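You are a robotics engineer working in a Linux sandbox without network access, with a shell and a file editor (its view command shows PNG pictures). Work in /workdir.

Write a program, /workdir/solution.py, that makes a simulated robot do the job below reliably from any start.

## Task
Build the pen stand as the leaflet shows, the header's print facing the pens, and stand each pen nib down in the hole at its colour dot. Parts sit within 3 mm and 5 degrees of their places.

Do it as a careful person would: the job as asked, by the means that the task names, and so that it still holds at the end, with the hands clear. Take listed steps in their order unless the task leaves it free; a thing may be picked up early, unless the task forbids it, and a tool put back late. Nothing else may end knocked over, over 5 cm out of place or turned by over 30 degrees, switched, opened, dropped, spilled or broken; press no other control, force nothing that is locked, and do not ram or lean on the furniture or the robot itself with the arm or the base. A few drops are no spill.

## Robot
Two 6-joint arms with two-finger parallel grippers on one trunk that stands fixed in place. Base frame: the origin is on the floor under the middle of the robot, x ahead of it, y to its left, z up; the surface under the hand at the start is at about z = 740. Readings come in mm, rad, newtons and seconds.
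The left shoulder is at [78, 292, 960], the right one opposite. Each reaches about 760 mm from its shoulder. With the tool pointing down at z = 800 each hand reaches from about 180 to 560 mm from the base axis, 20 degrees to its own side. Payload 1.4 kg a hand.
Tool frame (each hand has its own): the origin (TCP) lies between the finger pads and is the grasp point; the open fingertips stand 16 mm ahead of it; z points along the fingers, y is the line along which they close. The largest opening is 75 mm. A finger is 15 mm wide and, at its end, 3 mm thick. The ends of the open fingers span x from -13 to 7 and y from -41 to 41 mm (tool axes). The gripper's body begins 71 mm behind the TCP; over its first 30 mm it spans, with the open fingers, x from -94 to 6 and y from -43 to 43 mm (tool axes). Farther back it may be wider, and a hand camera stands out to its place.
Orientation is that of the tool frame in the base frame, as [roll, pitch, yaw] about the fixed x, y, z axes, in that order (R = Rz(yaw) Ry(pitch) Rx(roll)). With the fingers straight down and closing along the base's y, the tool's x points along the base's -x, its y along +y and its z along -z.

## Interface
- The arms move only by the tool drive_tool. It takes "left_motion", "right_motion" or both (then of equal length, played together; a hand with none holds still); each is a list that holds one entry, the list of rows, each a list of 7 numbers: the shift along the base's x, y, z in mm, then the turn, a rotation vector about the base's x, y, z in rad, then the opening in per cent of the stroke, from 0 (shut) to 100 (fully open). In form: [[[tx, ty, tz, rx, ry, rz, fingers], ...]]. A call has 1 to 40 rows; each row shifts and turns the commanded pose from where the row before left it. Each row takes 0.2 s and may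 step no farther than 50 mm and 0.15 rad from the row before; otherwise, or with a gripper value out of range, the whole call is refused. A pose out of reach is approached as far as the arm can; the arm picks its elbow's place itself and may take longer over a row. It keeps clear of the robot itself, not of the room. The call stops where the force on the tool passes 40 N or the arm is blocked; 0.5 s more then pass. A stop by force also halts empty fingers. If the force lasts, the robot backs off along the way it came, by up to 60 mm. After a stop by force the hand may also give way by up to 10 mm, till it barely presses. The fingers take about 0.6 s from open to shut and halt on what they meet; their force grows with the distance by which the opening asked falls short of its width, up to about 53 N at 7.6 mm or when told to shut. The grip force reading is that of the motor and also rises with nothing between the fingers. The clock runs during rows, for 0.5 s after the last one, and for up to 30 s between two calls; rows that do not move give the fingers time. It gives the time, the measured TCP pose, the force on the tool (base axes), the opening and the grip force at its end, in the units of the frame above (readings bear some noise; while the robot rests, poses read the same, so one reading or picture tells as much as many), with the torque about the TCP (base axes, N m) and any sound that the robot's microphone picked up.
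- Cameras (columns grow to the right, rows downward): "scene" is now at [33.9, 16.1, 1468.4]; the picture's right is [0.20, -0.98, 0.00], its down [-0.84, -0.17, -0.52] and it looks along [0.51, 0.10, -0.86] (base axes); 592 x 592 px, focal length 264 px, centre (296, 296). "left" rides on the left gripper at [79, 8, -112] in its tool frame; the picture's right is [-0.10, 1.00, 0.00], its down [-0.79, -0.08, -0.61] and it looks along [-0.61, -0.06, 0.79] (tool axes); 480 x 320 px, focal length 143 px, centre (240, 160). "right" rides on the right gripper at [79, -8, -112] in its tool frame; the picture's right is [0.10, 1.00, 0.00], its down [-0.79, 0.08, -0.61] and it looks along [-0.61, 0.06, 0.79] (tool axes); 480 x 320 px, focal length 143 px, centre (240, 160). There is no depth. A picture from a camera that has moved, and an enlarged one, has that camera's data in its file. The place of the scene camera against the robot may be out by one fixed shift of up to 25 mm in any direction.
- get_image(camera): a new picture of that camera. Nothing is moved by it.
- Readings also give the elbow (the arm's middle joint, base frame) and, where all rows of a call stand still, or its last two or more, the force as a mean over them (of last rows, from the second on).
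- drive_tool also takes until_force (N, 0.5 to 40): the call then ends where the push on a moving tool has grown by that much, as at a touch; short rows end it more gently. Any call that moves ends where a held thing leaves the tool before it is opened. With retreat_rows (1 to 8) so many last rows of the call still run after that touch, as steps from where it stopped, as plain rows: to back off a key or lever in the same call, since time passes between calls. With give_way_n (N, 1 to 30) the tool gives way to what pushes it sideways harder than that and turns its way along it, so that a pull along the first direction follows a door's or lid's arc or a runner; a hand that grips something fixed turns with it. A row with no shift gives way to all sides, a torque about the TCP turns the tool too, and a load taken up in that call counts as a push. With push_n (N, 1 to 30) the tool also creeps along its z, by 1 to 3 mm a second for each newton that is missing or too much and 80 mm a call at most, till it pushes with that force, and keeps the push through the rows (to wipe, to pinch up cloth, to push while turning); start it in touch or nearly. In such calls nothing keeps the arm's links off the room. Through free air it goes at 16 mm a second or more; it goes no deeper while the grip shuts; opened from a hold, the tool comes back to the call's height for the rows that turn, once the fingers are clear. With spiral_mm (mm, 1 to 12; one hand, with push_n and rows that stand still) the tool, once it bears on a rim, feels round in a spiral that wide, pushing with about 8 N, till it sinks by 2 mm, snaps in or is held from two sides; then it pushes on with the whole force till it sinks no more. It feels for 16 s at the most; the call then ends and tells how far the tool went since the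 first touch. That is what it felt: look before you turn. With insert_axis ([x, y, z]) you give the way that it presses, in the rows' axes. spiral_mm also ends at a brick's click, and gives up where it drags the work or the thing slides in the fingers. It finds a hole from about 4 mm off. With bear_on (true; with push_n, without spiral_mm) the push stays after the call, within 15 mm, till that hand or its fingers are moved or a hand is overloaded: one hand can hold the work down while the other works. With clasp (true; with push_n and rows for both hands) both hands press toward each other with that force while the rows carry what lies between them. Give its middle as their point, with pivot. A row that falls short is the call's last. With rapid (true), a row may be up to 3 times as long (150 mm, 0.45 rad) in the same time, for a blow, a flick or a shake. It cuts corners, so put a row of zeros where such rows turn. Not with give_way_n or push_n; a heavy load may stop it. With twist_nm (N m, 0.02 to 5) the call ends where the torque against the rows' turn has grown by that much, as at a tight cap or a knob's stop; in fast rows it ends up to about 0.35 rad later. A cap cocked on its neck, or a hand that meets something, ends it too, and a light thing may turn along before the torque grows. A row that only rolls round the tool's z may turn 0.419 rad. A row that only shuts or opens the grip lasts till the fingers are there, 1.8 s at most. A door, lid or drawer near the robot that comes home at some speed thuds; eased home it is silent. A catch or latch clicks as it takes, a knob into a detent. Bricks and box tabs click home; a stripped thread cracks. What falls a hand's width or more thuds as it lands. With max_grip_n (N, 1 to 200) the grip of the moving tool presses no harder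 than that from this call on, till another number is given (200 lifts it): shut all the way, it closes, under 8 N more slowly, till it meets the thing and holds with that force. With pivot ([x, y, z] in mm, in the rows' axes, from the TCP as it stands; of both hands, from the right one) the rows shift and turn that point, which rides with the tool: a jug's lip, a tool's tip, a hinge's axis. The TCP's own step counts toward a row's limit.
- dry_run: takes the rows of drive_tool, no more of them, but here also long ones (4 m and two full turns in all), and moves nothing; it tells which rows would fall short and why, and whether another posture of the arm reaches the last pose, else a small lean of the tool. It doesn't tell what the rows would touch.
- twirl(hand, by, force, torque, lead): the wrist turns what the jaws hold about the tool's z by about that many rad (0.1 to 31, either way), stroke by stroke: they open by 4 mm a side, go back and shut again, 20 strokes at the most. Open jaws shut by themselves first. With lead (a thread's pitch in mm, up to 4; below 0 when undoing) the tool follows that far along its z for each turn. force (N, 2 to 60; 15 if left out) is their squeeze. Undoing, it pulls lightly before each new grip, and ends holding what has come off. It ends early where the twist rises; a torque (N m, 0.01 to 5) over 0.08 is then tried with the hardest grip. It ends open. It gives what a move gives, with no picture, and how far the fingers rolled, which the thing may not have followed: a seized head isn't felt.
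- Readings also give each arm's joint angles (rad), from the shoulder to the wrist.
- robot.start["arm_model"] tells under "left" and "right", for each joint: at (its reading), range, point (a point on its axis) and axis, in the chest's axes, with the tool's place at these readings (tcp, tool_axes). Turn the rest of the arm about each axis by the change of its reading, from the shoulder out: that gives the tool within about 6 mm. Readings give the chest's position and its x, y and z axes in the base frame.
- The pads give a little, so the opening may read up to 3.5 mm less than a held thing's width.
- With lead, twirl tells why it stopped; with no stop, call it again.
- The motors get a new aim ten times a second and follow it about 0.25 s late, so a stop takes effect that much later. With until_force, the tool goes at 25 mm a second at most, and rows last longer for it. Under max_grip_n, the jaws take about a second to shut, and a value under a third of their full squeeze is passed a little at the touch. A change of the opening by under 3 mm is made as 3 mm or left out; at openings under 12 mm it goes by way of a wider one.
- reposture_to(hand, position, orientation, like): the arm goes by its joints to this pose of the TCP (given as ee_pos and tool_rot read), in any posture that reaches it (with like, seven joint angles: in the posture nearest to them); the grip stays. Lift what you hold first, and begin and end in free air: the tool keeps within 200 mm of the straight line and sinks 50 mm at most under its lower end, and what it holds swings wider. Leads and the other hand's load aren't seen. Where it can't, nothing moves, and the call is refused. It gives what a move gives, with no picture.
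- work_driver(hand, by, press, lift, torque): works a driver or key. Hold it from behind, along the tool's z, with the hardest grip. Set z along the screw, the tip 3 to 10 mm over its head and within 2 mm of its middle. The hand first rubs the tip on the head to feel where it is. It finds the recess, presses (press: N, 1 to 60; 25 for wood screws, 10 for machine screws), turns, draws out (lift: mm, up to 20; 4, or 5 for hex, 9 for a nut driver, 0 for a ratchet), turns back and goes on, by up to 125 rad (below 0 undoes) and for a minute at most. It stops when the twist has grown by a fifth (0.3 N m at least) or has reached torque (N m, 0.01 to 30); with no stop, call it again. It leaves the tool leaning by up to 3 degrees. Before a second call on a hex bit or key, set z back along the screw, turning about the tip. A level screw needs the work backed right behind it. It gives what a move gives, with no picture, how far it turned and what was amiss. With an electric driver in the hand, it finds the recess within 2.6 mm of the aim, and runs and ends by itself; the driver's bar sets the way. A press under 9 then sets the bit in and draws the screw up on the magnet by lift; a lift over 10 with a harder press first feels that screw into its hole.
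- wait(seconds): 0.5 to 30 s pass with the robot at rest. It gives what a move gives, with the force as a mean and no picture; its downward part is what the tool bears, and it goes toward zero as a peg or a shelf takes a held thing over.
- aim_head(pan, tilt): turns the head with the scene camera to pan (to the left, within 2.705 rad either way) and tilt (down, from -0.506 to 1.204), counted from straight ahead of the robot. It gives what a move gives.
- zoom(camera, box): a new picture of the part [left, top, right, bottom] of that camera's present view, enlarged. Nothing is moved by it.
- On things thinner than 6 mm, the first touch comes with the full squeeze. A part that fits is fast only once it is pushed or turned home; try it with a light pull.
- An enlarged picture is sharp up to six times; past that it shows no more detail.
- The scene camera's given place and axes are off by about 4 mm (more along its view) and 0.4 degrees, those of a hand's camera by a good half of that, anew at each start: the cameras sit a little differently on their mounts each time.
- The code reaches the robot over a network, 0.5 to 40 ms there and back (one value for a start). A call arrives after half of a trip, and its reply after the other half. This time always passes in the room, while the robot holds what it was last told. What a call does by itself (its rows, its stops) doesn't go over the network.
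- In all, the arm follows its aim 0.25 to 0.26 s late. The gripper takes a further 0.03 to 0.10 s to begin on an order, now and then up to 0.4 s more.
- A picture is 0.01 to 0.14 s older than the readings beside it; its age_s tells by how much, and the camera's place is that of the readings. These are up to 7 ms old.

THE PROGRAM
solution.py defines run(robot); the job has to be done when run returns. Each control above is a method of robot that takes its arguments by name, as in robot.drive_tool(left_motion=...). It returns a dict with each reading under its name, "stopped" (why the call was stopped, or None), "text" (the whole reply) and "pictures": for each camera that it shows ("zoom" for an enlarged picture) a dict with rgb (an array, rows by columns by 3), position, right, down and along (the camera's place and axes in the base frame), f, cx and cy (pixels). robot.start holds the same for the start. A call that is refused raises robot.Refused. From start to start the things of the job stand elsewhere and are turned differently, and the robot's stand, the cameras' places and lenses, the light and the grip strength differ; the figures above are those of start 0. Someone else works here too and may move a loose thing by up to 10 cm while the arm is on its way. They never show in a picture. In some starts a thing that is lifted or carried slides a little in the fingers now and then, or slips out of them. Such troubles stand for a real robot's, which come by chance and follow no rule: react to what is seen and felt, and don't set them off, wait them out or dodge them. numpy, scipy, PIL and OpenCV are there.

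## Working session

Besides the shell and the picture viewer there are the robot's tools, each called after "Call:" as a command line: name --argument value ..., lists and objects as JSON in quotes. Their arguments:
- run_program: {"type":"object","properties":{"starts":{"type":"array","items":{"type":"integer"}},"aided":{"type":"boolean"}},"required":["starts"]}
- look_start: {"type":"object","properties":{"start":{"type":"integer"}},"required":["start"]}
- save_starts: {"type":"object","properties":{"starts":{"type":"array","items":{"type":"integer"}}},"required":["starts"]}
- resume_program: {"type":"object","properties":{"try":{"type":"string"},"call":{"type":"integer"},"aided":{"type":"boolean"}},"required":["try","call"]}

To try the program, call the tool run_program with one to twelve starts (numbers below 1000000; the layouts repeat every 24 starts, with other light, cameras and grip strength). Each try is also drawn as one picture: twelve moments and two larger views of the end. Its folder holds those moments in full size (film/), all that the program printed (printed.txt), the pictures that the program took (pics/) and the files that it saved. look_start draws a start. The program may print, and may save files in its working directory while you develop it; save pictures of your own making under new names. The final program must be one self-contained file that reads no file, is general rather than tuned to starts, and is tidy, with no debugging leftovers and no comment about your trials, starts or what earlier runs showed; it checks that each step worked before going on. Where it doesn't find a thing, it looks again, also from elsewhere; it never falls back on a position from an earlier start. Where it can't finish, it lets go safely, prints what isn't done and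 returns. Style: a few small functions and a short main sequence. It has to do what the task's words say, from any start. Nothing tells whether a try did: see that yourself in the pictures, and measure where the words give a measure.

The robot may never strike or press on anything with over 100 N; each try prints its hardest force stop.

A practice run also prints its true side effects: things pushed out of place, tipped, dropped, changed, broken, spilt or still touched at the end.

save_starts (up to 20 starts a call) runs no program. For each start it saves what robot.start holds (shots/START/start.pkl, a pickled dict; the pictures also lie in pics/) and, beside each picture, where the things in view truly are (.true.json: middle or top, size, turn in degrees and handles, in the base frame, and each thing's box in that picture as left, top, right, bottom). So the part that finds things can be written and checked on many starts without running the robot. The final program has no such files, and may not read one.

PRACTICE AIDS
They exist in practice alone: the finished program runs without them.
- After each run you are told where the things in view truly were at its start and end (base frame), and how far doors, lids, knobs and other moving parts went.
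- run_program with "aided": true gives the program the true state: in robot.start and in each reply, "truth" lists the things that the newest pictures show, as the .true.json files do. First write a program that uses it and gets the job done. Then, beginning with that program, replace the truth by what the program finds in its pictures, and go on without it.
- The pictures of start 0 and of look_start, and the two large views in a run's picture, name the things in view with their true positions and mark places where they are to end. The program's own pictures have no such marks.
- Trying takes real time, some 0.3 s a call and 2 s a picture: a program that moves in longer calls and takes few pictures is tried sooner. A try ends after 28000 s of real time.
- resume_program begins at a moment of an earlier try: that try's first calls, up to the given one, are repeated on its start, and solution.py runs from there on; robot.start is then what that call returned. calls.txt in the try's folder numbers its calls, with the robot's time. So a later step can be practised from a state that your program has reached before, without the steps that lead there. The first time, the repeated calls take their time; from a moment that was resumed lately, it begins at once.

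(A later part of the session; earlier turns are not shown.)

Call:
run_program --starts '[36,37,38,39,40,41,42,43,44,45,46,47]'

```text
start 36: the program ran to its end; ended at 894 s after 594 calls; force stops 0; side effects: none; picture: runs/019_start36/film.png
truly, at the start (base frame, mm): pen stand base middle [501.0, -52.0, 751.0], turned -115.0 degrees; side panel middle [353.0, 162.0, 809.0], turned 27.0 degrees; side panel middle [403.0, 186.0, 809.0], turned -153.0 degrees; header board middle [457.0, 224.0, 871.0], turned -63.0 degrees; step block middle [300.0, -44.0, 763.0], turned 156.0 degrees; three-hole plate middle [398.0, -330.0, 757.0], turned -87.0 degrees; two-hole plate middle [318.0, -335.0, 757.0], turned -87.0 degrees; stick pen middle [491.0, -305.0, 820.0], turned -88.0 degrees; stick pen middle [493.0, -347.0, 820.0], turned -88.0 degrees; stick pen middle [495.0, -389.0, 820.0], turned -88.0 degrees; stick pen middle [497.0, -431.0, 820.0], turned -88.0 degrees; stick pen middle [498.0, -473.0, 820.0], turned -88.0 degrees; plate rest middle [358.0, -333.0, 747.0], turned -87.0 degrees; slotted block middle [403.0, 196.0, 753.0], turned -63.0 degrees; pen block middle [494.0, -387.0, 760.0], turned -88.0 degrees
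truly, at the end (base frame, mm): pen stand base middle [464.0, -74.0, 751.0], turned -83.0 degrees; side panel middle [465.0, -155.0, 805.0], turned -83.0 degrees; side panel middle [445.0, 4.0, 805.0], turned -83.0 degrees; header board middle [520.0, -68.0, 867.0], turned -83.0 degrees; step block middle [482.0, -72.0, 779.0], turned 97.0 degrees; three-hole plate middle [426.0, -78.0, 815.0], turned -83.0 degrees; two-hole plate middle [482.0, -72.0, 857.0], turned -83.0 degrees; stick pen middle [478.0, -42.0, 858.0], turned -53.0 degrees; stick pen middle [431.0, -124.0, 818.0], turned -53.0 degrees; stick pen middle [420.0, -33.0, 818.0], turned -38.0 degrees; stick pen middle [486.0, -102.0, 858.0], turned -38.0 degrees; stick pen middle [425.0, -79.0, 818.0], turned -38.0 degrees; plate rest middle [358.0, -333.0, 747.0], turned -87.0 degrees; pen block middle [494.0, -388.0, 760.0], turned -87.0 degrees; slotted block middle [403.0, 196.0, 753.0], turned -62.0 degrees
The pen stand is built and filled.

start 37: the program ran to its end; ended at 896 s after 568 calls; force stops 0; side effects: none; picture: runs/019_start37/film.png
truly, at the start (base frame, mm): pen stand base middle [451.0, -35.0, 751.0], turned -169.0 degrees; side panel middle [409.0, 201.0, 809.0], turned 23.0 degrees; side panel middle [461.0, 221.0, 809.0], turned -157.0 degrees; header board middle [518.0, 254.0, 871.0], turned -67.0 degrees; step block middle [275.0, -34.0, 763.0], turned 111.0 degrees; three-hole plate middle [372.0, -259.0, 757.0], turned -99.0 degrees; two-hole plate middle [293.0, -246.0, 757.0], turned -99.0 degrees; stick pen middle [509.0, -263.0, 820.0], turned -69.0 degrees; stick pen middle [524.0, -302.0, 820.0], turned -69.0 degrees; stick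 pen middle [539.0, -341.0, 820.0], turned -69.0 degrees; stick pen middle [555.0, -380.0, 820.0], turned -69.0 degrees; stick pen middle [570.0, -419.0, 820.0], turned -69.0 degrees; plate rest middle [332.0, -253.0, 747.0], turned -99.0 degrees; slotted block middle [462.0, 231.0, 753.0], turned -67.0 degrees; pen block middle [538.0, -339.0, 760.0], turned -69.0 degrees
truly, at the end (base frame, mm): pen stand base middle [401.0, -20.0, 751.0], turned -76.0 degrees; side panel middle [412.0, -100.0, 805.0], turned -76.0 degrees; side panel middle [373.0, 55.0, 805.0], turned -76.0 degrees; header board middle [456.0, -7.0, 867.0], turned -76.0 degrees; step block middle [419.0, -16.0, 779.0], turned 104.0 degrees; three-hole plate middle [365.0, -30.0, 815.0], turned -76.0 degrees; two-hole plate middle [418.0, -16.0, 857.0], turned -76.0 degrees; stick pen middle [410.0, 14.0, 858.0], turned -31.0 degrees; stick pen middle [375.0, -74.0, 818.0], turned -30.0 degrees; stick pen middle [353.0, 14.0, 818.0], turned -16.0 degrees; stick pen middle [425.0, -45.0, 858.0], turned -15.0 degrees; stick pen middle [365.0, -30.0, 818.0], turned -15.0 degrees; plate rest middle [332.0, -253.0, 747.0], turned -99.0 degrees; long ruler middle [458.0, 787.0, 867.0], turned -96.0 degrees
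The pen stand is built and filled.

start 38: the program ran to its end; ended at 998 s after 636 calls; force stops 0; side effects: none; picture: runs/019_start38/film.png
truly, at the start (base frame, mm): pen stand base middle [422.0, -42.0, 751.0], turned 159.0 degrees; side panel middle [319.0, 270.0, 809.0], turned -11.0 degrees; side panel middle [372.0, 257.0, 809.0], turned 169.0 degrees; header board middle [438.0, 253.0, 871.0], turned -101.0 degrees; step block middle [245.0, 71.0, 763.0], turned 70.0 degrees; three-hole plate middle [332.0, -342.0, 757.0], turned -96.0 degrees; two-hole plate middle [253.0, -334.0, 757.0], turned -96.0 degrees; stick pen middle [442.0, -264.0, 820.0], turned -76.0 degrees; stick pen middle [452.0, -305.0, 820.0], turned -76.0 degrees; stick pen middle [462.0, -346.0, 820.0], turned -76.0 degrees; stick pen middle [472.0, -386.0, 820.0], turned -76.0 degrees; stick pen middle [482.0, -427.0, 820.0], turned -76.0 degrees; slotted block middle [379.0, 265.0, 753.0], turned -101.0 degrees; plate rest middle [293.0, -338.0, 747.0], turned -96.0 degrees; pen block middle [461.0, -344.0, 760.0], turned -76.0 degrees
truly, at the end (base frame, mm): pen stand base middle [417.0, -30.0, 751.0], turned -83.0 degrees; side panel middle [418.0, -111.0, 805.0], turned -83.0 degrees; side panel middle [399.0, 48.0, 805.0], turned -83.0 degrees; header board middle [473.0, -23.0, 867.0], turned -83.0 degrees; step block middle [435.0, -28.0, 779.0], turned 97.0 degrees; three-hole plate middle [380.0, -34.0, 815.0], turned -83.0 degrees; two-hole plate middle [435.0, -28.0, 857.0], turned -83.0 degrees; stick pen middle [432.0, 3.0, 858.0], turned -38.0 degrees; stick pen middle [386.0, -81.0, 818.0], turned -38.0 degrees; stick pen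 middle [375.0, 11.0, 818.0], turned -24.0 degrees; stick pen middle [439.0, -57.0, 858.0], turned -25.0 degrees; stick pen middle [380.0, -35.0, 818.0], turned -23.0 degrees; plate rest middle [293.0, -338.0, 747.0], turned -96.0 degrees; slotted block middle [379.0, 264.0, 753.0], turned -102.0 degrees; short ruler middle [303.0, 803.0, 842.0], turned 84.0 degrees; pen block middle [460.0, -345.0, 760.0], turned -76.0 degrees
Taking stock, as the left hand stopped: row 4 (row 4: the arm would meet the robot's body; short by 7.0 mm and 0.035 rad).
The pen stand is built and filled.

start 39: the program ran to its end; ended at 1042 s after 642 calls; force stops 0; side effects: none; picture: runs/019_start39/film.png
truly, at the start (base frame, mm): pen stand base middle [468.0, 96.0, 751.0], turned -25.0 degrees; side panel middle [317.0, 393.0, 809.0], turned -8.0 degrees; side panel middle [372.0, 384.0, 809.0], turned 172.0 degrees; header board middle [438.0, 384.0, 871.0], turned -98.0 degrees; step block middle [288.0, 52.0, 763.0], turned 85.0 degrees; three-hole plate middle [404.0, -126.0, 757.0], turned -87.0 degrees; two-hole plate middle [324.0, -129.0, 757.0], turned -87.0 degrees; stick pen middle [528.0, -71.0, 820.0], turned -102.0 degrees; stick pen middle [520.0, -112.0, 820.0], turned -102.0 degrees; stick pen middle [511.0, -153.0, 820.0], turned -102.0 degrees; stick pen middle [502.0, -194.0, 820.0], turned -102.0 degrees; stick pen middle [493.0, -235.0, 820.0], turned -102.0 degrees; slotted block middle [378.0, 392.0, 753.0], turned -98.0 degrees; plate rest middle [364.0, -128.0, 747.0], turned -87.0 degrees; pen block middle [511.0, -151.0, 760.0], turned -102.0 degrees
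truly, at the end (base frame, mm): pen stand base middle [464.0, 105.0, 751.0], turned -83.0 degrees; side panel middle [464.0, 25.0, 805.0], turned -83.0 degrees; side panel middle [444.0, 184.0, 805.0], turned -83.0 degrees; header board middle [519.0, 112.0, 867.0], turned -83.0 degrees; step block middle [482.0, 107.0, 779.0], turned 97.0 degrees; three-hole plate middle [425.0, 101.0, 815.0], turned -83.0 degrees; two-hole plate middle [481.0, 108.0, 857.0], turned -83.0 degrees; stick pen middle [477.0, 138.0, 858.0], turned -84.0 degrees; stick pen middle [431.0, 56.0, 818.0], turned -83.0 degrees; stick pen middle [420.0, 147.0, 818.0], turned -68.0 degrees; stick pen middle [485.0, 79.0, 858.0], turned -68.0 degrees; stick pen middle [426.0, 100.0, 818.0], turned -52.0 degrees; slotted block middle [378.0, 392.0, 753.0], turned -116.0 degrees
The pen stand is built and filled.

start 40: the program ran to its end; ended at 825 s after 514 calls; force stops 0; side effects: none; picture: runs/019_start40/film.png
truly, at the start (base frame, mm): pen stand base middle [453.0, -60.0, 751.0], turned -103.0 degrees; side panel middle [354.0, 207.0, 809.0], turned 13.0 degrees; side panel middle [408.0, 217.0, 809.0], turned -167.0 degrees; header board middle [470.0, 241.0, 871.0], turned -77.0 degrees; step block middle [268.0, -125.0, 763.0], turned 31.0 degrees; three-hole plate middle [339.0, -319.0, 757.0], turned -84.0 degrees; two-hole plate middle [259.0, -328.0, 757.0], turned -84.0 degrees; stick pen middle [461.0, -311.0, 820.0], turned -96.0 degrees; stick pen middle [457.0, -353.0, 820.0], turned -96.0 degrees; stick pen middle [453.0, -395.0, 820.0], turned -96.0 degrees; stick pen middle [449.0, -436.0, 820.0], turned -96.0 degrees; stick pen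 middle [445.0, -478.0, 820.0], turned -96.0 degrees; plate rest middle [299.0, -323.0, 747.0], turned -84.0 degrees; slotted block middle [411.0, 227.0, 753.0], turned -77.0 degrees; pen block middle [453.0, -393.0, 760.0], turned -96.0 degrees
truly, at the end (base frame, mm): pen stand base middle [414.0, -37.0, 751.0], turned -83.0 degrees; side panel middle [414.0, -118.0, 805.0], turned -83.0 degrees; side panel middle [394.0, 41.0, 805.0], turned -83.0 degrees; header board middle [469.0, -31.0, 867.0], turned -83.0 degrees; step block middle [432.0, -35.0, 779.0], turned 97.0 degrees; three-hole plate middle [375.0, -42.0, 815.0], turned -83.0 degrees; two-hole plate middle [431.0, -35.0, 857.0], turned -83.0 degrees; stick pen middle [426.0, -5.0, 858.0], turned -53.0 degrees; stick pen middle [456.0, -353.0, 820.0], turned -95.0 degrees; stick pen middle [335.0, -176.0, 746.0], turned 22.0 degrees; stick pen middle [434.0, -65.0, 858.0], turned -38.0 degrees; stick pen middle [445.0, -479.0, 820.0], turned -95.0 degrees; plate rest middle [299.0, -323.0, 747.0], turned -84.0 degrees; long ruler middle [408.0, 737.0, 867.0], turned -96.0 degrees; pen block middle [452.0, -393.0, 760.0], turned -95.0 degrees; geometry set middle [360.0, 822.0, 855.0], turned 84.0 degrees
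Taking stock, as the right hand stopped: stopped in row 40 (right hand): the held thing left the tool; the commanded pose is now the measured one.
Taking stock, as the pen is not to be seen.
Taking stock, as the pen is not to be seen.
Taking stock, as the pen is not to be seen.
Taking stock, as the pen is not to be seen.
Taking stock, as the pen is not to be seen.
Not done: pen, pen, pen

start 41: the program ran to its end; ended at 973 s after 605 calls; force stops 0; side effects: none; picture: runs/019_start41/film.png
truly, at the start (base frame, mm): pen stand base middle [441.0, -83.0, 751.0], turned 164.0 degrees; side panel middle [272.0, 164.0, 809.0], turned -14.0 degrees; side panel middle [325.0, 149.0, 809.0], turned 166.0 degrees; header board middle [391.0, 142.0, 871.0], turned -104.0 degrees; step block middle [222.0, -152.0, 763.0], turned -86.0 degrees; three-hole plate middle [319.0, -393.0, 757.0], turned -96.0 degrees; two-hole plate middle [240.0, -384.0, 757.0], turned -96.0 degrees; stick pen middle [517.0, -281.0, 820.0], turned -115.0 degrees; stick pen middle [500.0, -319.0, 820.0], turned -115.0 degrees; stick pen middle [482.0, -357.0, 820.0], turned -115.0 degrees; stick pen middle [465.0, -396.0, 820.0], turned -115.0 degrees; stick pen middle [447.0, -434.0, 820.0], turned -115.0 degrees; plate rest middle [279.0, -388.0, 747.0], turned -96.0 degrees; slotted block middle [332.0, 156.0, 753.0], turned -104.0 degrees; pen block middle [483.0, -356.0, 760.0], turned -115.0 degrees; leaflet middle [674.0, -119.0, 873.0], turned -89.0 degrees
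truly, at the end (base frame, mm): pen stand base middle [397.0, -101.0, 751.0], turned -84.0 degrees; side panel middle [397.0, -181.0, 805.0], turned -83.0 degrees; side panel middle [379.0, -22.0, 805.0], turned -83.0 degrees; header board middle [453.0, -94.0, 867.0], turned -84.0 degrees; step block middle [415.0, -99.0, 779.0], turned -83.0 degrees; three-hole plate middle [359.0, -105.0, 815.0], turned -83.0 degrees; two-hole plate middle [414.0, -99.0, 857.0], turned -84.0 degrees; stick pen middle [410.0, -69.0, 858.0], turned -84.0 degrees; stick pen middle [364.0, -151.0, 818.0], turned -83.0 degrees; stick pen middle [354.0, -60.0, 818.0], turned -69.0 degrees; stick pen middle [417.0, -128.0, 858.0], turned -70.0 degrees; stick pen middle [360.0, -105.0, 818.0], turned -53.0 degrees; plate rest middle [279.0, -388.0, 747.0], turned -96.0 degrees; short ruler middle [303.0, 753.0, 842.0], turned 84.0 degrees; long ruler middle [408.0, 737.0, 867.0], turned -96.0 degrees; pen block middle [482.0, -356.0, 760.0], turned -115.0 degrees
Taking stock, as the step block is not where it was.
The pen stand is built and filled.

start 42: the program ran to its end; ended at 478 s after 337 calls; force stops 0; side effects: none; picture: runs/019_start42/film.png
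truly, at the start (base frame, mm): pen stand base middle [476.0, 100.0, 751.0], turned -179.0 degrees; side panel middle [452.0, 321.0, 809.0], turned 9.0 degrees; side panel middle [506.0, 327.0, 809.0], turned -171.0 degrees; header board middle [570.0, 346.0, 871.0], turned -81.0 degrees; step block middle [374.0, -72.0, 763.0], turned 131.0 degrees; three-hole plate middle [433.0, -293.0, 757.0], turned -101.0 degrees; two-hole plate middle [355.0, -278.0, 757.0], turned -101.0 degrees; stick pen middle [542.0, -141.0, 820.0], turned -88.0 degrees; stick pen middle [544.0, -182.0, 820.0], turned -88.0 degrees; stick pen middle [545.0, -224.0, 820.0], turned -88.0 degrees; stick pen middle [547.0, -266.0, 820.0], turned -88.0 degrees; stick pen middle [548.0, -308.0, 820.0], turned -88.0 degrees; plate rest middle [394.0, -285.0, 747.0], turned -101.0 degrees; slotted block middle [510.0, 337.0, 753.0], turned -81.0 degrees; pen block middle [545.0, -223.0, 760.0], turned -88.0 degrees; short ruler middle [403.0, 853.0, 842.0], turned 84.0 degrees
truly, at the end (base frame, mm): pen stand base middle [439.0, 121.0, 751.0], turned -84.0 degrees; side panel middle [437.0, 41.0, 805.0], turned -84.0 degrees; side panel middle [421.0, 200.0, 805.0], turned -84.0 degrees; header board middle [495.0, 127.0, 867.0], turned -84.0 degrees; step block middle [457.0, 123.0, 779.0], turned 96.0 degrees; three-hole plate middle [404.0, -361.0, 756.0], turned -108.0 degrees; two-hole plate middle [355.0, -278.0, 757.0], turned -101.0 degrees; stick pen middle [542.0, -141.0, 820.0], turned -88.0 degrees; stick pen middle [544.0, -182.0, 820.0], turned -88.0 degrees; stick pen middle [545.0, -224.0, 820.0], turned -88.0 degrees; stick pen middle [547.0, -266.0, 820.0], turned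 -88.0 degrees; stick pen middle [548.0, -308.0, 820.0], turned -88.0 degrees; plate rest middle [394.0, -285.0, 747.0], turned -101.0 degrees; slotted block middle [481.0, 332.0, 753.0], turned -102.0 degrees
Taking stock, as the right hand stopped: stopped in row 5 (right hand): the held thing left the tool; the commanded pose is now the measured one.
Taking stock, as no hand can take the front plate to its place.
Taking stock, as no hand can take the front plate to its place.
Taking stock, as no hand can take the front plate to its place.
Taking stock, as no hand can take the front plate to its place.
Taking stock, as no hand can take the front plate to its place.
Not done: front plate, back plate, pen, pen, pen, pen, pen

start 43: the program ran to its end; ended at 1052 s after 638 calls; force stops 0; side effects: none; picture: runs/019_start43/film.png
truly, at the start (base frame, mm): pen stand base middle [461.0, 9.0, 751.0], turned 97.0 degrees; side panel middle [452.0, 310.0, 809.0], turned 4.0 degrees; side panel middle [507.0, 312.0, 809.0], turned -176.0 degrees; header board middle [572.0, 326.0, 871.0], turned -86.0 degrees; step block middle [302.0, 56.0, 763.0], turned -53.0 degrees; three-hole plate middle [384.0, -284.0, 757.0], turned -106.0 degrees; two-hole plate middle [307.0, -262.0, 757.0], turned -106.0 degrees; stick pen middle [511.0, -184.0, 820.0], turned -98.0 degrees; stick pen middle [505.0, -226.0, 820.0], turned -98.0 degrees; stick pen middle [499.0, -267.0, 820.0], turned -98.0 degrees; stick pen middle [493.0, -309.0, 820.0], turned -98.0 degrees; stick pen middle [487.0, -350.0, 820.0], turned -98.0 degrees; plate rest middle [345.0, -273.0, 747.0], turned -106.0 degrees; pen block middle [499.0, -265.0, 760.0], turned -98.0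 degrees; leaflet middle [696.0, -77.0, 873.0], turned -81.0 degrees; slotted block middle [512.0, 321.0, 753.0], turned -86.0 degrees
truly, at the end (base frame, mm): pen stand base middle [424.0, 73.0, 751.0], turned -83.0 degrees; side panel middle [424.0, -7.0, 805.0], turned -83.0 degrees; side panel middle [405.0, 151.0, 805.0], turned -83.0 degrees; header board middle [479.0, 80.0, 867.0], turned -83.0 degrees; step block middle [442.0, 75.0, 779.0], turned 97.0 degrees; three-hole plate middle [386.0, 68.0, 815.0], turned -83.0 degrees; two-hole plate middle [441.0, 75.0, 857.0], turned -83.0 degrees; stick pen middle [437.0, 105.0, 858.0], turned -38.0 degrees; stick pen middle [392.0, 23.0, 818.0], turned -68.0 degrees; stick pen middle [381.0, 114.0, 818.0], turned -53.0 degrees; stick pen middle [444.0, 46.0, 858.0], turned -53.0 degrees; stick pen middle [386.0, 68.0, 818.0], turned -39.0 degrees; plate rest middle [345.0, -273.0, 747.0], turned -106.0 degrees; slotted block middle [483.0, 317.0, 753.0], turned -106.0 degrees
Taking stock, as the base is not where it was.
The pen stand is built and filled.

start 44: the program ran to its end; ended at 237 s after 146 calls; force stops 0; side effects: none; picture: runs/019_start44/film.png
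truly, at the start (base frame, mm): pen stand base middle [440.0, 89.0, 751.0], turned 175.0 degrees; side panel middle [284.0, 333.0, 809.0], turned 26.0 degrees; side panel middle [335.0, 355.0, 809.0], turned -154.0 degrees; header board middle [390.0, 392.0, 871.0], turned -64.0 degrees; step block middle [245.0, 65.0, 763.0], turned -108.0 degrees; three-hole plate middle [321.0, -222.0, 757.0], turned -99.0 degrees; two-hole plate middle [242.0, -210.0, 757.0], turned -99.0 degrees; stick pen middle [491.0, -172.0, 820.0], turned -105.0 degrees; stick pen middle [480.0, -213.0, 820.0], turned -105.0 degrees; stick pen middle [469.0, -254.0, 820.0], turned -105.0 degrees; stick pen middle [459.0, -294.0, 820.0], turned -105.0 degrees; stick pen middle [448.0, -335.0, 820.0], turned -105.0 degrees; plate rest middle [281.0, -216.0, 747.0], turned -99.0 degrees; pen block middle [470.0, -252.0, 760.0], turned -105.0 degrees; slotted block middle [335.0, 366.0, 753.0], turned -64.0 degrees
truly, at the end (base frame, mm): pen stand base middle [424.0, 56.0, 751.0], turned -84.0 degrees; side panel middle [285.0, 331.0, 809.0], turned 26.0 degrees; side panel middle [335.0, 355.0, 809.0], turned -154.0 degrees; header board middle [390.0, 392.0, 871.0], turned -64.0 degrees; step block middle [245.0, 65.0, 763.0], turned -108.0 degrees; three-hole plate middle [321.0, -222.0, 757.0], turned -99.0 degrees; two-hole plate middle [242.0, -210.0, 757.0], turned -99.0 degrees; stick pen middle [491.0, -172.0, 820.0], turned -105.0 degrees; stick pen middle [480.0, -213.0, 820.0], turned -105.0 degrees; stick pen middle [469.0, -254.0, 820.0], turned -105.0 degrees; stick pen middle [459.0, -294.0, 820.0], turned -105.0 degrees; stick pen middle [448.0, -335.0, 820.0], turned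 -105.0 degrees; slotted block middle [335.0, 365.0, 753.0], turned -64.0 degrees; plate rest middle [281.0, -216.0, 747.0], turned -99.0 degrees
Taking stock, as the left hand cannot reach there.
Taking stock, as there is no place for the base from which the arms reach everything.
Taking stock, as there is no place for the base from which the arms reach everything.
Taking stock, as there is no place for the base from which the arms reach everything.
Taking stock, as there is no place for the base from which the arms reach everything.
Taking stock, as there is no place for the base from which the arms reach everything.
Not done: right side panel, left side panel, step block, header, front plate, back plate, pen, pen, pen, pen, pen

start 45: the program ran to its end; ended at 949 s after 592 calls; force stops 0; side effects: none; picture: runs/019_start45/film.png
truly, at the start (base frame, mm): pen stand base middle [493.0, 47.0, 751.0], turned -169.0 degrees; side panel middle [334.0, 273.0, 809.0], turned -20.0 degrees; side panel middle [385.0, 252.0, 809.0], turned 160.0 degrees; header board middle [450.0, 239.0, 871.0], turned -110.0 degrees; step block middle [317.0, 8.0, 763.0], turned 95.0 degrees; three-hole plate middle [468.0, -207.0, 757.0], turned -82.0 degrees; two-hole plate middle [389.0, -218.0, 757.0], turned -82.0 degrees; stick pen middle [561.0, -109.0, 820.0], turned -91.0 degrees; stick pen middle [561.0, -151.0, 820.0], turned -91.0 degrees; stick pen middle [560.0, -193.0, 820.0], turned -91.0 degrees; stick pen middle [560.0, -235.0, 820.0], turned -91.0 degrees; stick pen middle [560.0, -277.0, 820.0], turned -91.0 degrees; slotted block middle [393.0, 259.0, 753.0], turned -110.0 degrees; plate rest middle [428.0, -213.0, 747.0],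 turned -82.0 degrees
truly, at the end (base frame, mm): pen stand base middle [425.0, 21.0, 751.0], turned -84.0 degrees; side panel middle [424.0, -59.0, 805.0], turned -84.0 degrees; side panel middle [407.0, 100.0, 805.0], turned -84.0 degrees; header board middle [480.0, 27.0, 867.0], turned -84.0 degrees; step block middle [443.0, 23.0, 779.0], turned -84.0 degrees; three-hole plate middle [386.0, 17.0, 815.0], turned -84.0 degrees; two-hole plate middle [442.0, 23.0, 857.0], turned -84.0 degrees; stick pen middle [439.0, 53.0, 858.0], turned -69.0 degrees; stick pen middle [392.0, -29.0, 818.0], turned -69.0 degrees; stick pen middle [380.0, 63.0, 818.0], turned -54.0 degrees; stick pen middle [446.0, -7.0, 858.0], turned -54.0 degrees; stick pen middle [386.0, 18.0, 818.0], turned -39.0 degrees; slotted block middle [393.0, 259.0, 753.0], turned -110.0 degrees
The pen stand is built and filled.

start 46: the program ran to its end; ended at 1080 s after 676 calls; force stops 0; side effects: none; picture: runs/019_start46/film.png
truly, at the start (base frame, mm): pen stand base middle [431.0, 92.0, 751.0], turned -79.0 degrees; side panel middle [352.0, 339.0, 809.0], turned 7.0 degrees; side panel middle [407.0, 344.0, 809.0], turned -173.0 degrees; header board middle [471.0, 360.0, 871.0], turned -83.0 degrees; step block middle [255.0, 71.0, 763.0], turned -30.0 degrees; three-hole plate middle [366.0, -258.0, 757.0], turned -101.0 degrees; two-hole plate middle [288.0, -242.0, 757.0], turned -101.0 degrees; stick pen middle [470.0, -133.0, 820.0], turned -78.0 degrees; stick pen middle [479.0, -174.0, 820.0], turned -78.0 degrees; stick pen middle [488.0, -215.0, 820.0], turned -78.0 degrees; stick pen middle [496.0, -256.0, 820.0], turned -78.0 degrees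; stick pen middle [505.0, -297.0, 820.0], turned -78.0 degrees; plate rest middle [327.0, -250.0, 747.0], turned -101.0 degrees; slotted block middle [411.0, 353.0, 753.0], turned -83.0 degrees; pen block middle [487.0, -213.0, 760.0], turned -78.0 degrees; leaflet middle [702.0, 150.0, 873.0], turned -79.0 degrees
truly, at the end (base frame, mm): pen stand base middle [440.0, 61.0, 751.0], turned -85.0 degrees; side panel middle [438.0, -20.0, 805.0], turned -85.0 degrees; side panel middle [424.0, 140.0, 805.0], turned -85.0 degrees; header board middle [496.0, 66.0, 867.0], turned -85.0 degrees; step block middle [458.0, 62.0, 779.0], turned -85.0 degrees; three-hole plate middle [402.0, 57.0, 815.0], turned -85.0 degrees; two-hole plate middle [458.0, 63.0, 857.0], turned -85.0 degrees; stick pen middle [455.0, 93.0, 858.0], turned -54.0 degrees; stick pen middle [407.0, 11.0, 818.0], turned -55.0 degrees; stick pen middle [399.0, 103.0, 818.0], turned -40.0 degrees; stick pen middle [460.0, 34.0, 858.0], turned -25.0 degrees; stick pen middle [402.0, 57.0, 818.0], turned -25.0 degrees; slotted block middle [410.0, 352.0, 753.0], turned -103.0 degrees; plate rest middle [327.0, -250.0, 747.0], turned -101.0 degrees
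The pen stand is built and filled.

start 47: the program ran to its end; ended at 959 s after 602 calls; force stops 0; side effects: none; picture: runs/019_start47/film.png
truly, at the start (base frame, mm): pen stand base middle [489.0, 49.0, 751.0], turned -78.0 degrees; side panel middle [430.0, 313.0, 809.0], turned 7.0 degrees; side panel middle [485.0, 318.0, 809.0], turned -173.0 degrees; header board middle [549.0, 335.0, 871.0], turned -83.0 degrees; step block middle [319.0, 50.0, 763.0], turned -110.0 degrees; three-hole plate middle [381.0, -203.0, 757.0], turned -93.0 degrees; two-hole plate middle [301.0, -198.0, 757.0], turned -93.0 degrees; stick pen middle [557.0, -167.0, 820.0], turned -107.0 degrees; stick pen middle [544.0, -207.0, 820.0], turned -107.0 degrees; stick pen middle [532.0, -247.0, 820.0], turned -107.0 degrees; stick pen middle [519.0, -287.0, 820.0], turned -107.0 degrees; stick pen middle [507.0, -327.0, 820.0], turned -107.0 degrees; plate rest middle [341.0, -200.0, 747.0], turned -93.0 degrees; pen block middle [532.0, -245.0, 760.0], turned -107.0 degrees; slotted block middle [489.0, 327.0, 753.0], turned -83.0 degrees
truly, at the end (base frame, mm): pen stand base middle [456.0, 59.0, 751.0], turned -84.0 degrees; side panel middle [456.0, -22.0, 805.0], turned -84.0 degrees; side panel middle [439.0, 137.0, 805.0], turned -84.0 degrees; header board middle [512.0, 65.0, 867.0], turned -84.0 degrees; step block middle [474.0, 60.0, 779.0], turned -84.0 degrees; three-hole plate middle [418.0, 55.0, 815.0], turned -84.0 degrees; two-hole plate middle [474.0, 61.0, 857.0], turned -84.0 degrees; stick pen middle [470.0, 91.0, 858.0], turned -69.0 degrees; stick pen middle [423.0, 8.0, 818.0], turned -69.0 degrees; stick pen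 middle [413.0, 101.0, 818.0], turned -69.0 degrees; stick pen middle [476.0, 31.0, 858.0], turned -70.0 degrees; stick pen middle [417.0, 54.0, 818.0], turned -54.0 degrees; slotted block middle [461.0, 327.0, 753.0], turned -64.0 degrees; plate rest middle [341.0, -200.0, 747.0], turned -93.0 degrees
The pen stand is built and filled.
```

```bash
cd /workdir; grep -v "layout\|no plan" runs/019_start44/log.txt | sed -n '20,200p' | cut -c1-200 | grep -v "settle" | head -70; grep -c . runs/019_start44/log.txt
```

```text
bias left [-0.34  0.12  0.33  0.33 -0.85  1.7 ] [ 0.16  7.82 -1.44]
   route right 1 45 59 60
  look 3 :96 :96 all 98 z 1.8
mount [ 0.67 -1.62 -4.37  0.   -0.   -0.04]
  look 4 base:98 rack:93 plater:88 penblo:98 rights:89 leftsi:93 header:98 frontp:98 backpl:98 pen:96 pen:95 pen:97 pen:95 pen:92 all 96 z 1.6
bias right [ 0.02  0.03  0.08  0.37 -3.42  0.17] [ 1.44 -3.66 -0.22]
STROKE base right [   5.     55.     30.66 -173.87    0.     46.59] 37 37 [420.  60. 740.   0.   0. -84.]
   route right 1 22 60 31
  look 5 base:87/99 all 87/99 z 2.3
  look 6 base:89/99 all 89/99 z 2.3
    lower (0, 0, 0) [-0.88  1.39 -1.93 -0.38 -0.15  0.07] 2.1
   at grasp [-0.13  1.39 -0.63 -0.38 -0.15  0.07]
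   width base 30.0
  look 7 base:96/98 all 96/98 z 1.8
   slid [ 1.46  1.77  0.19 -0.06  0.15 -1.68]
  look 8 base:96/98 all 96/98 z 1.2
   slid [ 1.15  1.14  0.23 -0.08  0.08 -0.11]
  look 9 base:96/99 all 96/99 z 1.7
CHECKPOINT 51 t 77.0
PICK right side panel left 0.26 [   0.     42.     96.   -117.56  117.56   18.62] (55, 55)
   route left 1 22 60 25
  look 10 rights:86/83 rack:96/97 leftsi:90/91 header:81/98 all 89/93 z 2.4
  look 11 rights:78/85 rack:87/96 leftsi:78/85 header:80/96 all 80/89 z 1.4
   at grasp [-0.61  0.13 -0.15  0.05 -0.18  0.  ]
   width right side panel 4.2
  look 12 rights:84/74 all 84/74 z 4.6
   in hand [ 4.86 -0.24  7.53  0.38  0.08  0.6 ] 4.2
   route right 2 30 33 59
   route left 2 22 5 19
   watch 10 [np.float64(0.362), np.float64(0.386), np.float64(0.402)] False
   route right 1 22 60 53
  look 13 base:94/99/98 rights:76/75/47 all 89/91/78 z 4.6
   part off 34.0 [-4.38 10.64 -7.83  4.3   1.48  1.12] in hand [ 2.   -0.13  8.57 -0.32 -4.27  0.35]
  look 14 base:99/99/98 rights:79/75/56 all 93/92/82 z 1.7
   part off 19 [-0.65  0.2   2.55  0.56  0.17 -0.  ] in hand [ 2.15 -0.08  8.6  -0.27 -4.62  0.26]
  look 15 base:98/99/98 rights:79/73/55 all 93/91/81 z 1.6
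   part off 19 [-0.45  2.15  0.27  0.83  0.09 -0.07] in hand [ 2.36 -0.05  8.45 -0.25 -5.33  0.22]
  look 16 base:98/99/99 rights:86/82/85 all 95/94/93 z 4.4
   part off 19 [ 0.19  1.02 -4.02  1.44 -0.18 -0.09] in hand [ 3.89 -0.05 11.09 -0.13 -6.88  0.11]
TROUBLE the left hand cannot reach there call 85
   route left 2 30 -1 17
   route right 1 30 55 59
  look 17 base:98 all 98 z 0.3
  look 18 rack:96 leftsi:93 header:86 all 91 z 0.5
   review left side panel 0.93
   review header 0.86
  look 19 plater:70 frontp:93 backpl:91 all 86 z 0.5
   review front plate 0.93
   review back plate 0.92
  look 20 penblo:96 pen:77 pen:73 pen:78 pen:76 pen:84 all 82 z 0.7
   review pen 0.77
   review pen 0.74
   review pen 0.78
   review pen 0.76
   review pen 0.84
  look 21 stepbl:98 all 98 z 0.1
TROUBLE there is no place for the base from which the arms reach everything call 95
  look 22 base:98 all 98 z 0.3
  look 23 rack:96 leftsi:93 header:86 all 91 z 0.4
   review left side panel 0.93
   review header 0.87
  look 24 plater:71 frontp:93 backpl:91 all 87 z 0.4
   review front plate 0.93
   review back plate 0.92
  look 25 penblo:97 pen:76 pen:74 pen:78 pen:77 pen:83 all 82 z 0.5
   review pen 0.76
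   review pen 0.74
   review pen 0.78
   review pen 0.77
   review pen 0.83
6169
```

```bash
cd /workdir && for s in 36 37 38 39 40 41 42 43 45 46 47; do echo == $s $(grep -c SUSPECTS runs/019_start$s/log.txt) suspects $(grep -c DROPPED runs/019_start$s/log.txt) dropped $(grep -c "settle" runs/019_start$s/log.txt) settles; grep -h "STRAIGHTEN\|   now\|SEATED header\|^dots\|^order" runs/019_start$s/log.txt | cut -c1-330; grep "review" runs/019_start$s/log.txt | tail -11 | awk '{printf "%s ",$NF}'; echo; done; grep -h "SUSPECTS\|DROPPED" runs/019*/log.txt | sort | uniq -c | sort -rn | head -20
```

```text
== 36 0 suspects 0 dropped 127 settles
SEATED header [ 0.39  0.13  0.48  2.74 -0.   -0.04]
STRAIGHTEN left [ 0.39  0.13  0.48  2.74 -0.   -0.04] [-30.   0. 205.   0. 120.   0.] (53, 53)
   now [0.42 0.07 0.18 0.06 0.09 0.07]
dots [[30.0, 33.0, 40.0], [87.0, 50.0, 143.0], [117.0, 35.0, 34.0], [31.0, 81.0, 48.0], [31.0, 51.0, 117.0]] caps [[30.0, 96.0, 52.0], [92.0, 44.0, 117.0], [149.0, 38.0, 36.0], [33.0, 61.0, 135.0], [31.0, 30.0, 35.0]]
order [4 1 2 0 3] [[0.2199999988079071, 0.1599999964237213, 0.4000000059604645, 0.23000000417232513, 0.029999999329447746], [0.3799999952316284, 0.05999999865889549, 0.4300000071525574, 0.18000000715255737, 0.1899999976158142], [0.49000000953674316, 0.3199999928474426, 0.05000000074505806, 0.5400000214576721, 0.3100000023841858]
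0.93 0.95 0.96 0.89 0.99 0.99 0.9 0.91 0.75 0.89 0.9 
== 37 0 suspects 0 dropped 118 settles
SEATED header [-0.01  0.49  0.19  2.67  0.09 -0.13]
STRAIGHTEN left [-0.01  0.49  0.19  2.67  0.09 -0.13] [  0.   0. 205.   0. 150.   0.] (53, 53)
   now [-0.05  0.01  0.11 -0.06  0.11 -0.11]
dots [[19.0, 24.0, 27.0], [57.0, 35.0, 95.0], [76.0, 23.0, 22.0], [21.0, 56.0, 30.0], [22.0, 36.0, 78.0]] caps [[30.0, 30.0, 31.0], [32.0, 67.0, 141.0], [149.0, 40.0, 35.0], [91.0, 47.0, 122.0], [28.0, 104.0, 51.0]]
order [0 3 2 4 1] [[0.05000000074505806, 0.23000000417232513, 0.4099999964237213, 0.17000000178813934, 0.23000000417232513], [0.18000000715255737, 0.18000000715255737, 0.4300000071525574, 0.05000000074505806, 0.38999998569488525], [0.28999999165534973, 0.5299999713897705, 0.07000000029802322, 0.3199999928474426, 0.49000000953674
0.96 0.92 0.97 0.94 0.99 0.99 0.89 0.94 0.86 0.93 0.91 
== 38 1 suspects 0 dropped 145 settles
SEATED header [-0.53 -0.27  0.8  -2.79  0.17  0.01]
STRAIGHTEN left [-0.53 -0.27  0.8  -2.79  0.17  0.01] [  0.   0. 205.   0. 140.   0.] (53, 53)
   now [-0.19  0.13 -0.39  1.52  0.04 -0.06]
STRAIGHTEN left [-0.19  0.13 -0.39  1.52  0.04 -0.06] [  0.   0. 205.   0. 140.   0.] (53, 53)
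   now [-0.22  0.23 -0.03 -0.02  0.02 -0.02]
dots [[18.0, 22.0, 27.0], [61.0, 36.0, 105.0], [76.0, 22.0, 20.0], [18.0, 54.0, 30.0], [20.0, 34.0, 81.0]] caps [[21.0, 79.0, 40.0], [73.0, 35.0, 96.0], [122.0, 30.0, 27.0], [23.0, 50.0, 115.0], [22.0, 21.0, 24.0]]
order [4 1 2 0 3] [[0.23000000417232513, 0.1599999964237213, 0.4099999964237213, 0.23999999463558197, 0.05000000074505806], [0.38999998569488525, 0.05999999865889549, 0.4399999976158142, 0.18000000715255737, 0.1899999976158142], [0.5, 0.33000001311302185, 0.05999999865889549, 0.550000011920929, 0.30000001192092896], [0.050000000
0.97 0.93 0.95 0.85 0.99 0.99 0.95 0.9 0.93 0.8 0.89 
== 39 3 suspects 0 dropped 151 settles
SEATED header [-0.14  0.03  0.3  -1.03  0.08  0.13]
dots [[16.0, 22.0, 27.0], [62.0, 38.0, 112.0], [75.0, 21.0, 20.0], [19.0, 56.0, 32.0], [19.0, 35.0, 82.0]] caps [[26.0, 27.0, 33.0], [27.0, 60.0, 146.0], [131.0, 37.0, 35.0], [79.0, 43.0, 124.0], [24.0, 96.0, 53.0]]
order [0 3 2 4 1] [[0.03999999910593033, 0.25, 0.38999998569488525, 0.17000000178813934, 0.2199999988079071], [0.18000000715255737, 0.1899999976158142, 0.4300000071525574, 0.029999999329447746, 0.38999998569488525], [0.3199999928474426, 0.5699999928474426, 0.029999999329447746, 0.3700000047683716, 0.5099999904632568], [0.2000000
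STRAIGHTEN left [-0.2   1.03  0.59 -0.95  0.1   0.13] [  0.   0. 222.   0. 130.   0.] (53, 53)
   now [-0.05  0.17  0.15 -1.69 -0.07 -0.01]
STRAIGHTEN left [-0.05  0.17  0.15 -1.69 -0.07 -0.01] [  0.   0. 222.   0. 120.   0.] (53, 53)
   now [-0.14  0.3   0.24 -0.11  0.07  0.02]
0.9 0.9 0.97 0.95 0.92 0.99 0.91 0.82 0.8 0.89 0.81 
== 40 10 suspects 5 dropped 98 settles
SEATED header [ 0.35  0.23  0.57  0.03  0.06 -0.33]
dots [[27.0, 32.0, 38.0], [83.0, 52.0, 141.0], [105.0, 34.0, 33.0], [29.0, 81.0, 48.0], [28.0, 52.0, 117.0]] caps [[29.0, 93.0, 50.0], [85.0, 45.0, 110.0], [137.0, 38.0, 34.0], [32.0, 61.0, 127.0], [28.0, 29.0, 31.0]]
order [4 1 2 0 3] [[0.20999999344348907, 0.15000000596046448, 0.38999998569488525, 0.20999999344348907, 0.03999999910593033], [0.3700000047683716, 0.07000000029802322, 0.4300000071525574, 0.1599999964237213, 0.1899999976158142], [0.4699999988079071, 0.3100000023841858, 0.05999999865889549, 0.5099999904632568, 0.28999999165534973
0.82 0.94 0.96 0.98 0.91 0.99 0.99 0.96 0.92 0.83 0.84 
== 41 7 suspects 0 dropped 126 settles
SEATED header [ 0.26  0.13  0.11  2.64 -0.11  0.11]
STRAIGHTEN left [ 0.26  0.13  0.11  2.64 -0.11  0.11] [  0.   0. 222.   0. 130.   0.] (53, 53)
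   now [-0.27 -0.05  0.11  0.02 -0.02 -0.01]
dots [[11.0, 15.0, 18.0], [43.0, 24.0, 75.0], [58.0, 14.0, 13.0], [13.0, 38.0, 20.0], [16.0, 24.0, 58.0]] caps [[23.0, 23.0, 25.0], [25.0, 52.0, 118.0], [123.0, 32.0, 27.0], [72.0, 34.0, 97.0], [20.0, 79.0, 39.0]]
order [0 3 2 4 1] [[0.05000000074505806, 0.23999999463558197, 0.4000000059604645, 0.17000000178813934, 0.23000000417232513], [0.1899999976158142, 0.18000000715255737, 0.4399999976158142, 0.05000000074505806, 0.38999998569488525], [0.30000001192092896, 0.550000011920929, 0.05000000074505806, 0.3400000035762787, 0.5099999904632568
0.98 0.84 0.96 0.8 0.98 0.99 0.89 0.94 0.94 0.88 0.81 
== 42 1 suspects 0 dropped 64 settles
SEATED header [ 0.02  0.78 -3.87 -1.48 -0.01  0.44]
STRAIGHTEN left [ 0.02  0.78 -3.87 -1.48 -0.01  0.44] [  0.   0. 205.   0. 140.   0.] (53, 53)
   now [ 0.07  0.12  0.3  -0.02  0.03  0.05]
0.81 0.97 0.97 0.97 0.97 0.94 0.79 0.77 0.77 0.75 0.81 
== 43 2 suspects 0 dropped 122 settles
SEATED header [-0.24  0.24  0.16  2.7   0.15  0.  ]
STRAIGHTEN left [-0.24  0.24  0.16  2.7   0.15  0.  ] [  0.   0. 205.   0. 140.   0.] (53, 53)
   now [-0.08 -0.17 -0.19 -0.06  0.06 -0.01]
dots [[24.0, 28.0, 31.0], [80.0, 47.0, 123.0], [93.0, 28.0, 23.0], [25.0, 67.0, 35.0], [27.0, 44.0, 90.0]] caps [[30.0, 99.0, 50.0], [89.0, 46.0, 118.0], [147.0, 40.0, 34.0], [34.0, 66.0, 141.0], [32.0, 33.0, 34.0]]
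order [4 1 2 0 3] [[0.2199999988079071, 0.17000000178813934, 0.38999998569488525, 0.23999999463558197, 0.029999999329447746], [0.3799999952316284, 0.03999999910593033, 0.41999998688697815, 0.1899999976158142, 0.18000000715255737], [0.5, 0.3400000035762787, 0.03999999910593033, 0.550000011920929, 0.3100000023841858], [0.050000000
0.96 0.93 0.97 0.79 0.99 0.99 0.92 0.88 0.6 0.93 0.9 
== 45 3 suspects 0 dropped 128 settles
SEATED header [ 0.1  -0.29  0.32 -0.51  0.83  0.37]
STRAIGHTEN left [-0.25  0.27  0.11  2.48  0.32  0.29] [  0.   0. 205.   0. 140.   0.] (53, 53)
   now [ 0.03 -0.23 -0.17 -0.05  0.11  0.08]
dots [[19.0, 23.0, 30.0], [74.0, 43.0, 129.0], [85.0, 24.0, 24.0], [18.0, 64.0, 37.0], [20.0, 40.0, 97.0]] caps [[22.0, 86.0, 48.0], [76.0, 39.0, 111.0], [126.0, 34.0, 33.0], [27.0, 59.0, 138.0], [25.0, 27.0, 32.0]]
order [4 1 2 0 3] [[0.23000000417232513, 0.17000000178813934, 0.38999998569488525, 0.23999999463558197, 0.019999999552965164], [0.38999998569488525, 0.03999999910593033, 0.4300000071525574, 0.1899999976158142, 0.18000000715255737], [0.5, 0.3499999940395355, 0.03999999910593033, 0.5600000023841858, 0.33000001311302185], [0.029999
0.88 0.94 0.97 0.88 0.92 0.99 0.77 0.9 0.95 0.91 0.81 
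== 46 0 suspects 0 dropped 153 settles
SEATED header [-0.17  0.41 -0.15  2.69  0.11 -0.04]
STRAIGHTEN left [-0.17  0.41 -0.15  2.69  0.11 -0.04] [  0.   0. 205.   0. 150.   0.] (53, 53)
   now [-0.18  0.    0.18  1.49  0.06  0.  ]
STRAIGHTEN left [-0.18  0.    0.18  1.49  0.06  0.  ] [  0.   0. 205.   0. 150.   0.] (53, 53)
   now [-0.25  0.03  0.27  1.47  0.06  0.03]
STRAIGHTEN left [-0.31  0.44  0.19  1.75  0.08 -0.01] [  0.   0. 205.   0. 150.   0.] (53, 53)
   now [-0.21 -0.25  0.36 -0.27  0.1   0.01]
dots [[32.0, 36.0, 43.0], [103.0, 61.0, 163.0], [117.0, 36.0, 35.0], [28.0, 84.0, 49.0], [30.0, 54.0, 122.0]] caps [[27.0, 96.0, 54.0], [87.0, 44.0, 123.0], [141.0, 39.0, 38.0], [30.0, 64.0, 150.0], [30.0, 30.0, 35.0]]
order [4 1 2 0 3] [[0.2199999988079071, 0.17000000178813934, 0.3799999952316284, 0.25999999046325684, 0.029999999329447746], [0.3799999952316284, 0.029999999329447746, 0.4000000059604645, 0.20000000298023224, 0.17000000178813934], [0.5, 0.3499999940395355, 0.029999999329447746, 0.5699999928474426, 0.3199999928474426], [0.0299999
0.95 0.86 0.97 0.73 0.99 0.99 0.97 0.92 0.89 0.95 0.9 
== 47 2 suspects 0 dropped 129 settles
SEATED header [-0.03  0.9   0.03  2.77  0.    0.1 ]
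STRAIGHTEN left [-0.03  0.9   0.03  2.77  0.    0.1 ] [  0.   0. 222.   0. 130.   0.] (53, 53)
   now [-0.15  0.09  0.81 -0.17  0.06  0.07]
dots [[22.0, 25.0, 30.0], [64.0, 40.0, 106.0], [95.0, 28.0, 26.0], [29.0, 63.0, 36.0], [30.0, 42.0, 87.0]] caps [[38.0, 125.0, 69.0], [115.0, 60.0, 163.0], [186.0, 53.0, 50.0], [46.0, 86.0, 193.0], [42.0, 41.0, 47.0]]
order [4 1 2 0 3] [[0.23000000417232513, 0.17000000178813934, 0.3799999952316284, 0.25, 0.029999999329447746], [0.3700000047683716, 0.029999999329447746, 0.4099999964237213, 0.1899999976158142, 0.17000000178813934], [0.5, 0.3499999940395355, 0.03999999910593033, 0.5600000023841858, 0.3100000023841858], [0.07999999821186066, 0.33
0.96 0.92 0.95 0.82 0.99 0.99 0.75 0.9 0.48 0.9 0.92 
     15    SUSPECTS ['pen']
      5    SUSPECTS ['left hand']
      5    DROPPED ['left']
      4    SUSPECTS ['header']
      1    SUSPECTS ['step block']
      1    SUSPECTS ['step block', 'right hand']
      1    SUSPECTS ['front plate']
      1    SUSPECTS ['base']
      1    SUSPECTS ['base', 'left hand']
      1    DROPPED ['scene']
```

```bash
cd /workdir && for s in 40 42; do grep -v "layout\|no plan" runs/019_start$s/log.txt | grep -B14 -A14 -m1 TROUBLE | cut -c1-220; echo; done; grep "find" runs/019_start42/log.txt | tail -4;  grep -B12 -m1 TROUBLE runs/019_start38/log.txt | cut -c1-220
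```

```text
CHECKPOINT 424 t 669.8
PICK pen right 0.46 [  0.     0.   132.   116.4  116.4  -20.53] (35, 35)
   route right 2 22 19 18
  look 89 pen:81/87 penblo:91/96 pen:85/89 pen:82/92 all 86/92 z 3.7
    settle right [ 0.33 -0.03  0.36 -0.08  0.14  0.05] 0.5 [0. 0. 0. 0. 0. 0.]
  look 90 pen:84/91 penblo:94/98 pen:85/92 pen:81/90 all 87/94 z 1.7
    settle right [-1.24  0.56 -0.52  0.07  0.03  0.01] 1.4 [0. 0. 0. 0. 0. 0.]
    settle right [0.54 0.6  0.55 0.05 0.03 0.12] 1.0 [-0.11 -0.12  0.36 -0.25 -0.1  -0.11]
   at grasp [0.54 0.6  0.55 0.05 0.03 0.12]
   width pen 9.7
    settle right [ 0.19  0.31  1.36  0.14  0.11 -0.11] 1.4 [-0.11 -0.12  0.36 -0.25 -0.1  -0.11]
  look 91 pen:96/83 all 96/83 z 1.2
   in hand [ 0.13  0.57 -1.56  0.4  -0.32 -0.15] 9.7
   route right 3 22 15 24
TROUBLE the right hand stopped: stopped in row 40 (right hand): the held thing left the tool; the commanded pose is now the measured one call 438
   route left 1 30 60 59
   route right 1 30 60 56
  look 92 base:98 rights:93 leftsi:95 stepbl:97 header:80 frontp:98 backpl:98 pen:94 pen:89 all 95 z 1.2
   review right side panel 0.93
   review left side panel 0.96
   review step block 0.98
   review header 0.81
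   review front plate 0.99
   review back plate 0.99
   review pen 0.95
   review pen 0.9
  look 93 rack:98 all 98 z 1.0
  look 94 plater:93 all 93 z 0.5
  look 95 penblo:90 pen:78 pen:83 all 85 z 1.0

  look 53 frontp:96/98 plater:75/58 backpl:93/98 all 90/86 z 1.6
    settle right [ 1.91  0.58 -0.97  0.12 -0.02  0.06] 2.2 [0. 0. 0. 0. 0. 0.]
    settle right [ 0.36  0.6   0.97 -0.15  0.24  0.06] 1.2 [ 0.27  0.2  -0.29  0.1   0.01  0.2 ]
  look 54 frontp:90/98 plater:72/60 backpl:93/98 all 87/86 z 1.9
    settle right [ 0.66  1.47  0.94 -0.23  0.33 -0.03] 1.9 [ 0.27  0.2  -0.29  0.1   0.01  0.2 ]
    settle right [-0.1   0.26  0.69 -0.01 -0.1  -0.13] 0.7 [ 0.21  0.17 -0.36  0.09 -0.13  0.2 ]
   at grasp [-0.1   0.26  0.69 -0.01 -0.1  -0.13]
   width front plate 45.1
    settle right [ 0.45  1.4   2.23 -0.37 -0.03 -0.05] 2.7 [ 0.21  0.17 -0.36  0.09 -0.13  0.2 ]
  look 55 frontp:91/95 all 91/95 z 0.6
   in hand [ 0.23  0.11 -0.72 -0.02  0.04  0.24] 45.1
   route left None 30 24 59
   route left 1 15.0 24 59
   route right 5 22 23 18
TROUBLE the right hand stopped: stopped in row 5 (right hand): the held thing left the tool; the commanded pose is now the measured one call 294
   route right 1 30 41 56
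  look 56 base:99 rights:97 leftsi:97 stepbl:96 header:95 all 98 z 0.8
   review right side panel 0.97
   review left side panel 0.98
   review step block 0.97
   review header 0.95
  look 57 rack:97 all 97 z 5.8
  look 58 plater:75 backpl:93 all 84 z 0.3
   review back plate 0.94
  look 59 penblo:98 pen:80 pen:76 pen:75 pen:74 pen:82 all 82 z 0.7
   review pen 0.8
   review pen 0.77
   review pen 0.75
   review pen 0.75

find step block scene [0.92 0.92 0.47 0.42] [377.53 -73.93 740.     0.    -0.   -48.93]
find step block scene [0.89 0.89] [377.2  -74.02 740.    -0.    -0.   131.09]
find front plate scene [0.65 0.65 0.64 0.64] [ 364.19 -282.81  740.      0.      0.   -100.23]
find front plate scene [0.61 0.61] [ 363.97 -282.63  740.      0.     -0.     79.42]
    settle left [ 0.32  0.    0.59 -0.06 -0.08  0.08] 0.7 [-0.11 -0.03 -0.16  0.16 -0.16 -0.05]
  look 25 base:97/98/98 rights:80/90/97 leftsi:90/92/90 all 95/96/95 z 1.1
   part off 19 [-0.48 -0.32 -0.82  0.04  0.13 -0.24] in hand [-0.37 -0.18  0.04 -0.22 -0.01 -0.01]
    lower (0, 0, 0) [ 1.02  0.81  0.95 -0.14  0.07  0.01] -1.0
  look 26 base:98/98/98 rights:80/89/98 leftsi:93/92/90 all 97/95/96 z 0.8
   part off 0 [ 0.08 -0.09 -0.46  0.01 -0.27  0.14] in hand [-0.35 -0.18 -0.04 -0.18  0.09 -0.02]
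  look 27 leftsi:86/88/90 base:98/99/97 rights:80/92/97 all 94/95/96 z 0.7
SEATED left side panel [ 0.1  -0.25 -0.07  0.01  0.05  0.12]
CHECKPOINT 146 t 219.6
PICK step block left 0.54 [   0.      0.     32.   -177.27    0.     31.26] (92, 92)
   route left 3 22 34 11
  look 28 stepbl:97/95 all 97/95 z 1.0
TROUBLE the left hand stopped: row 4 (row 4: the arm would meet the robot's body; short by 7.0 mm and 0.035 rad) call 151
```

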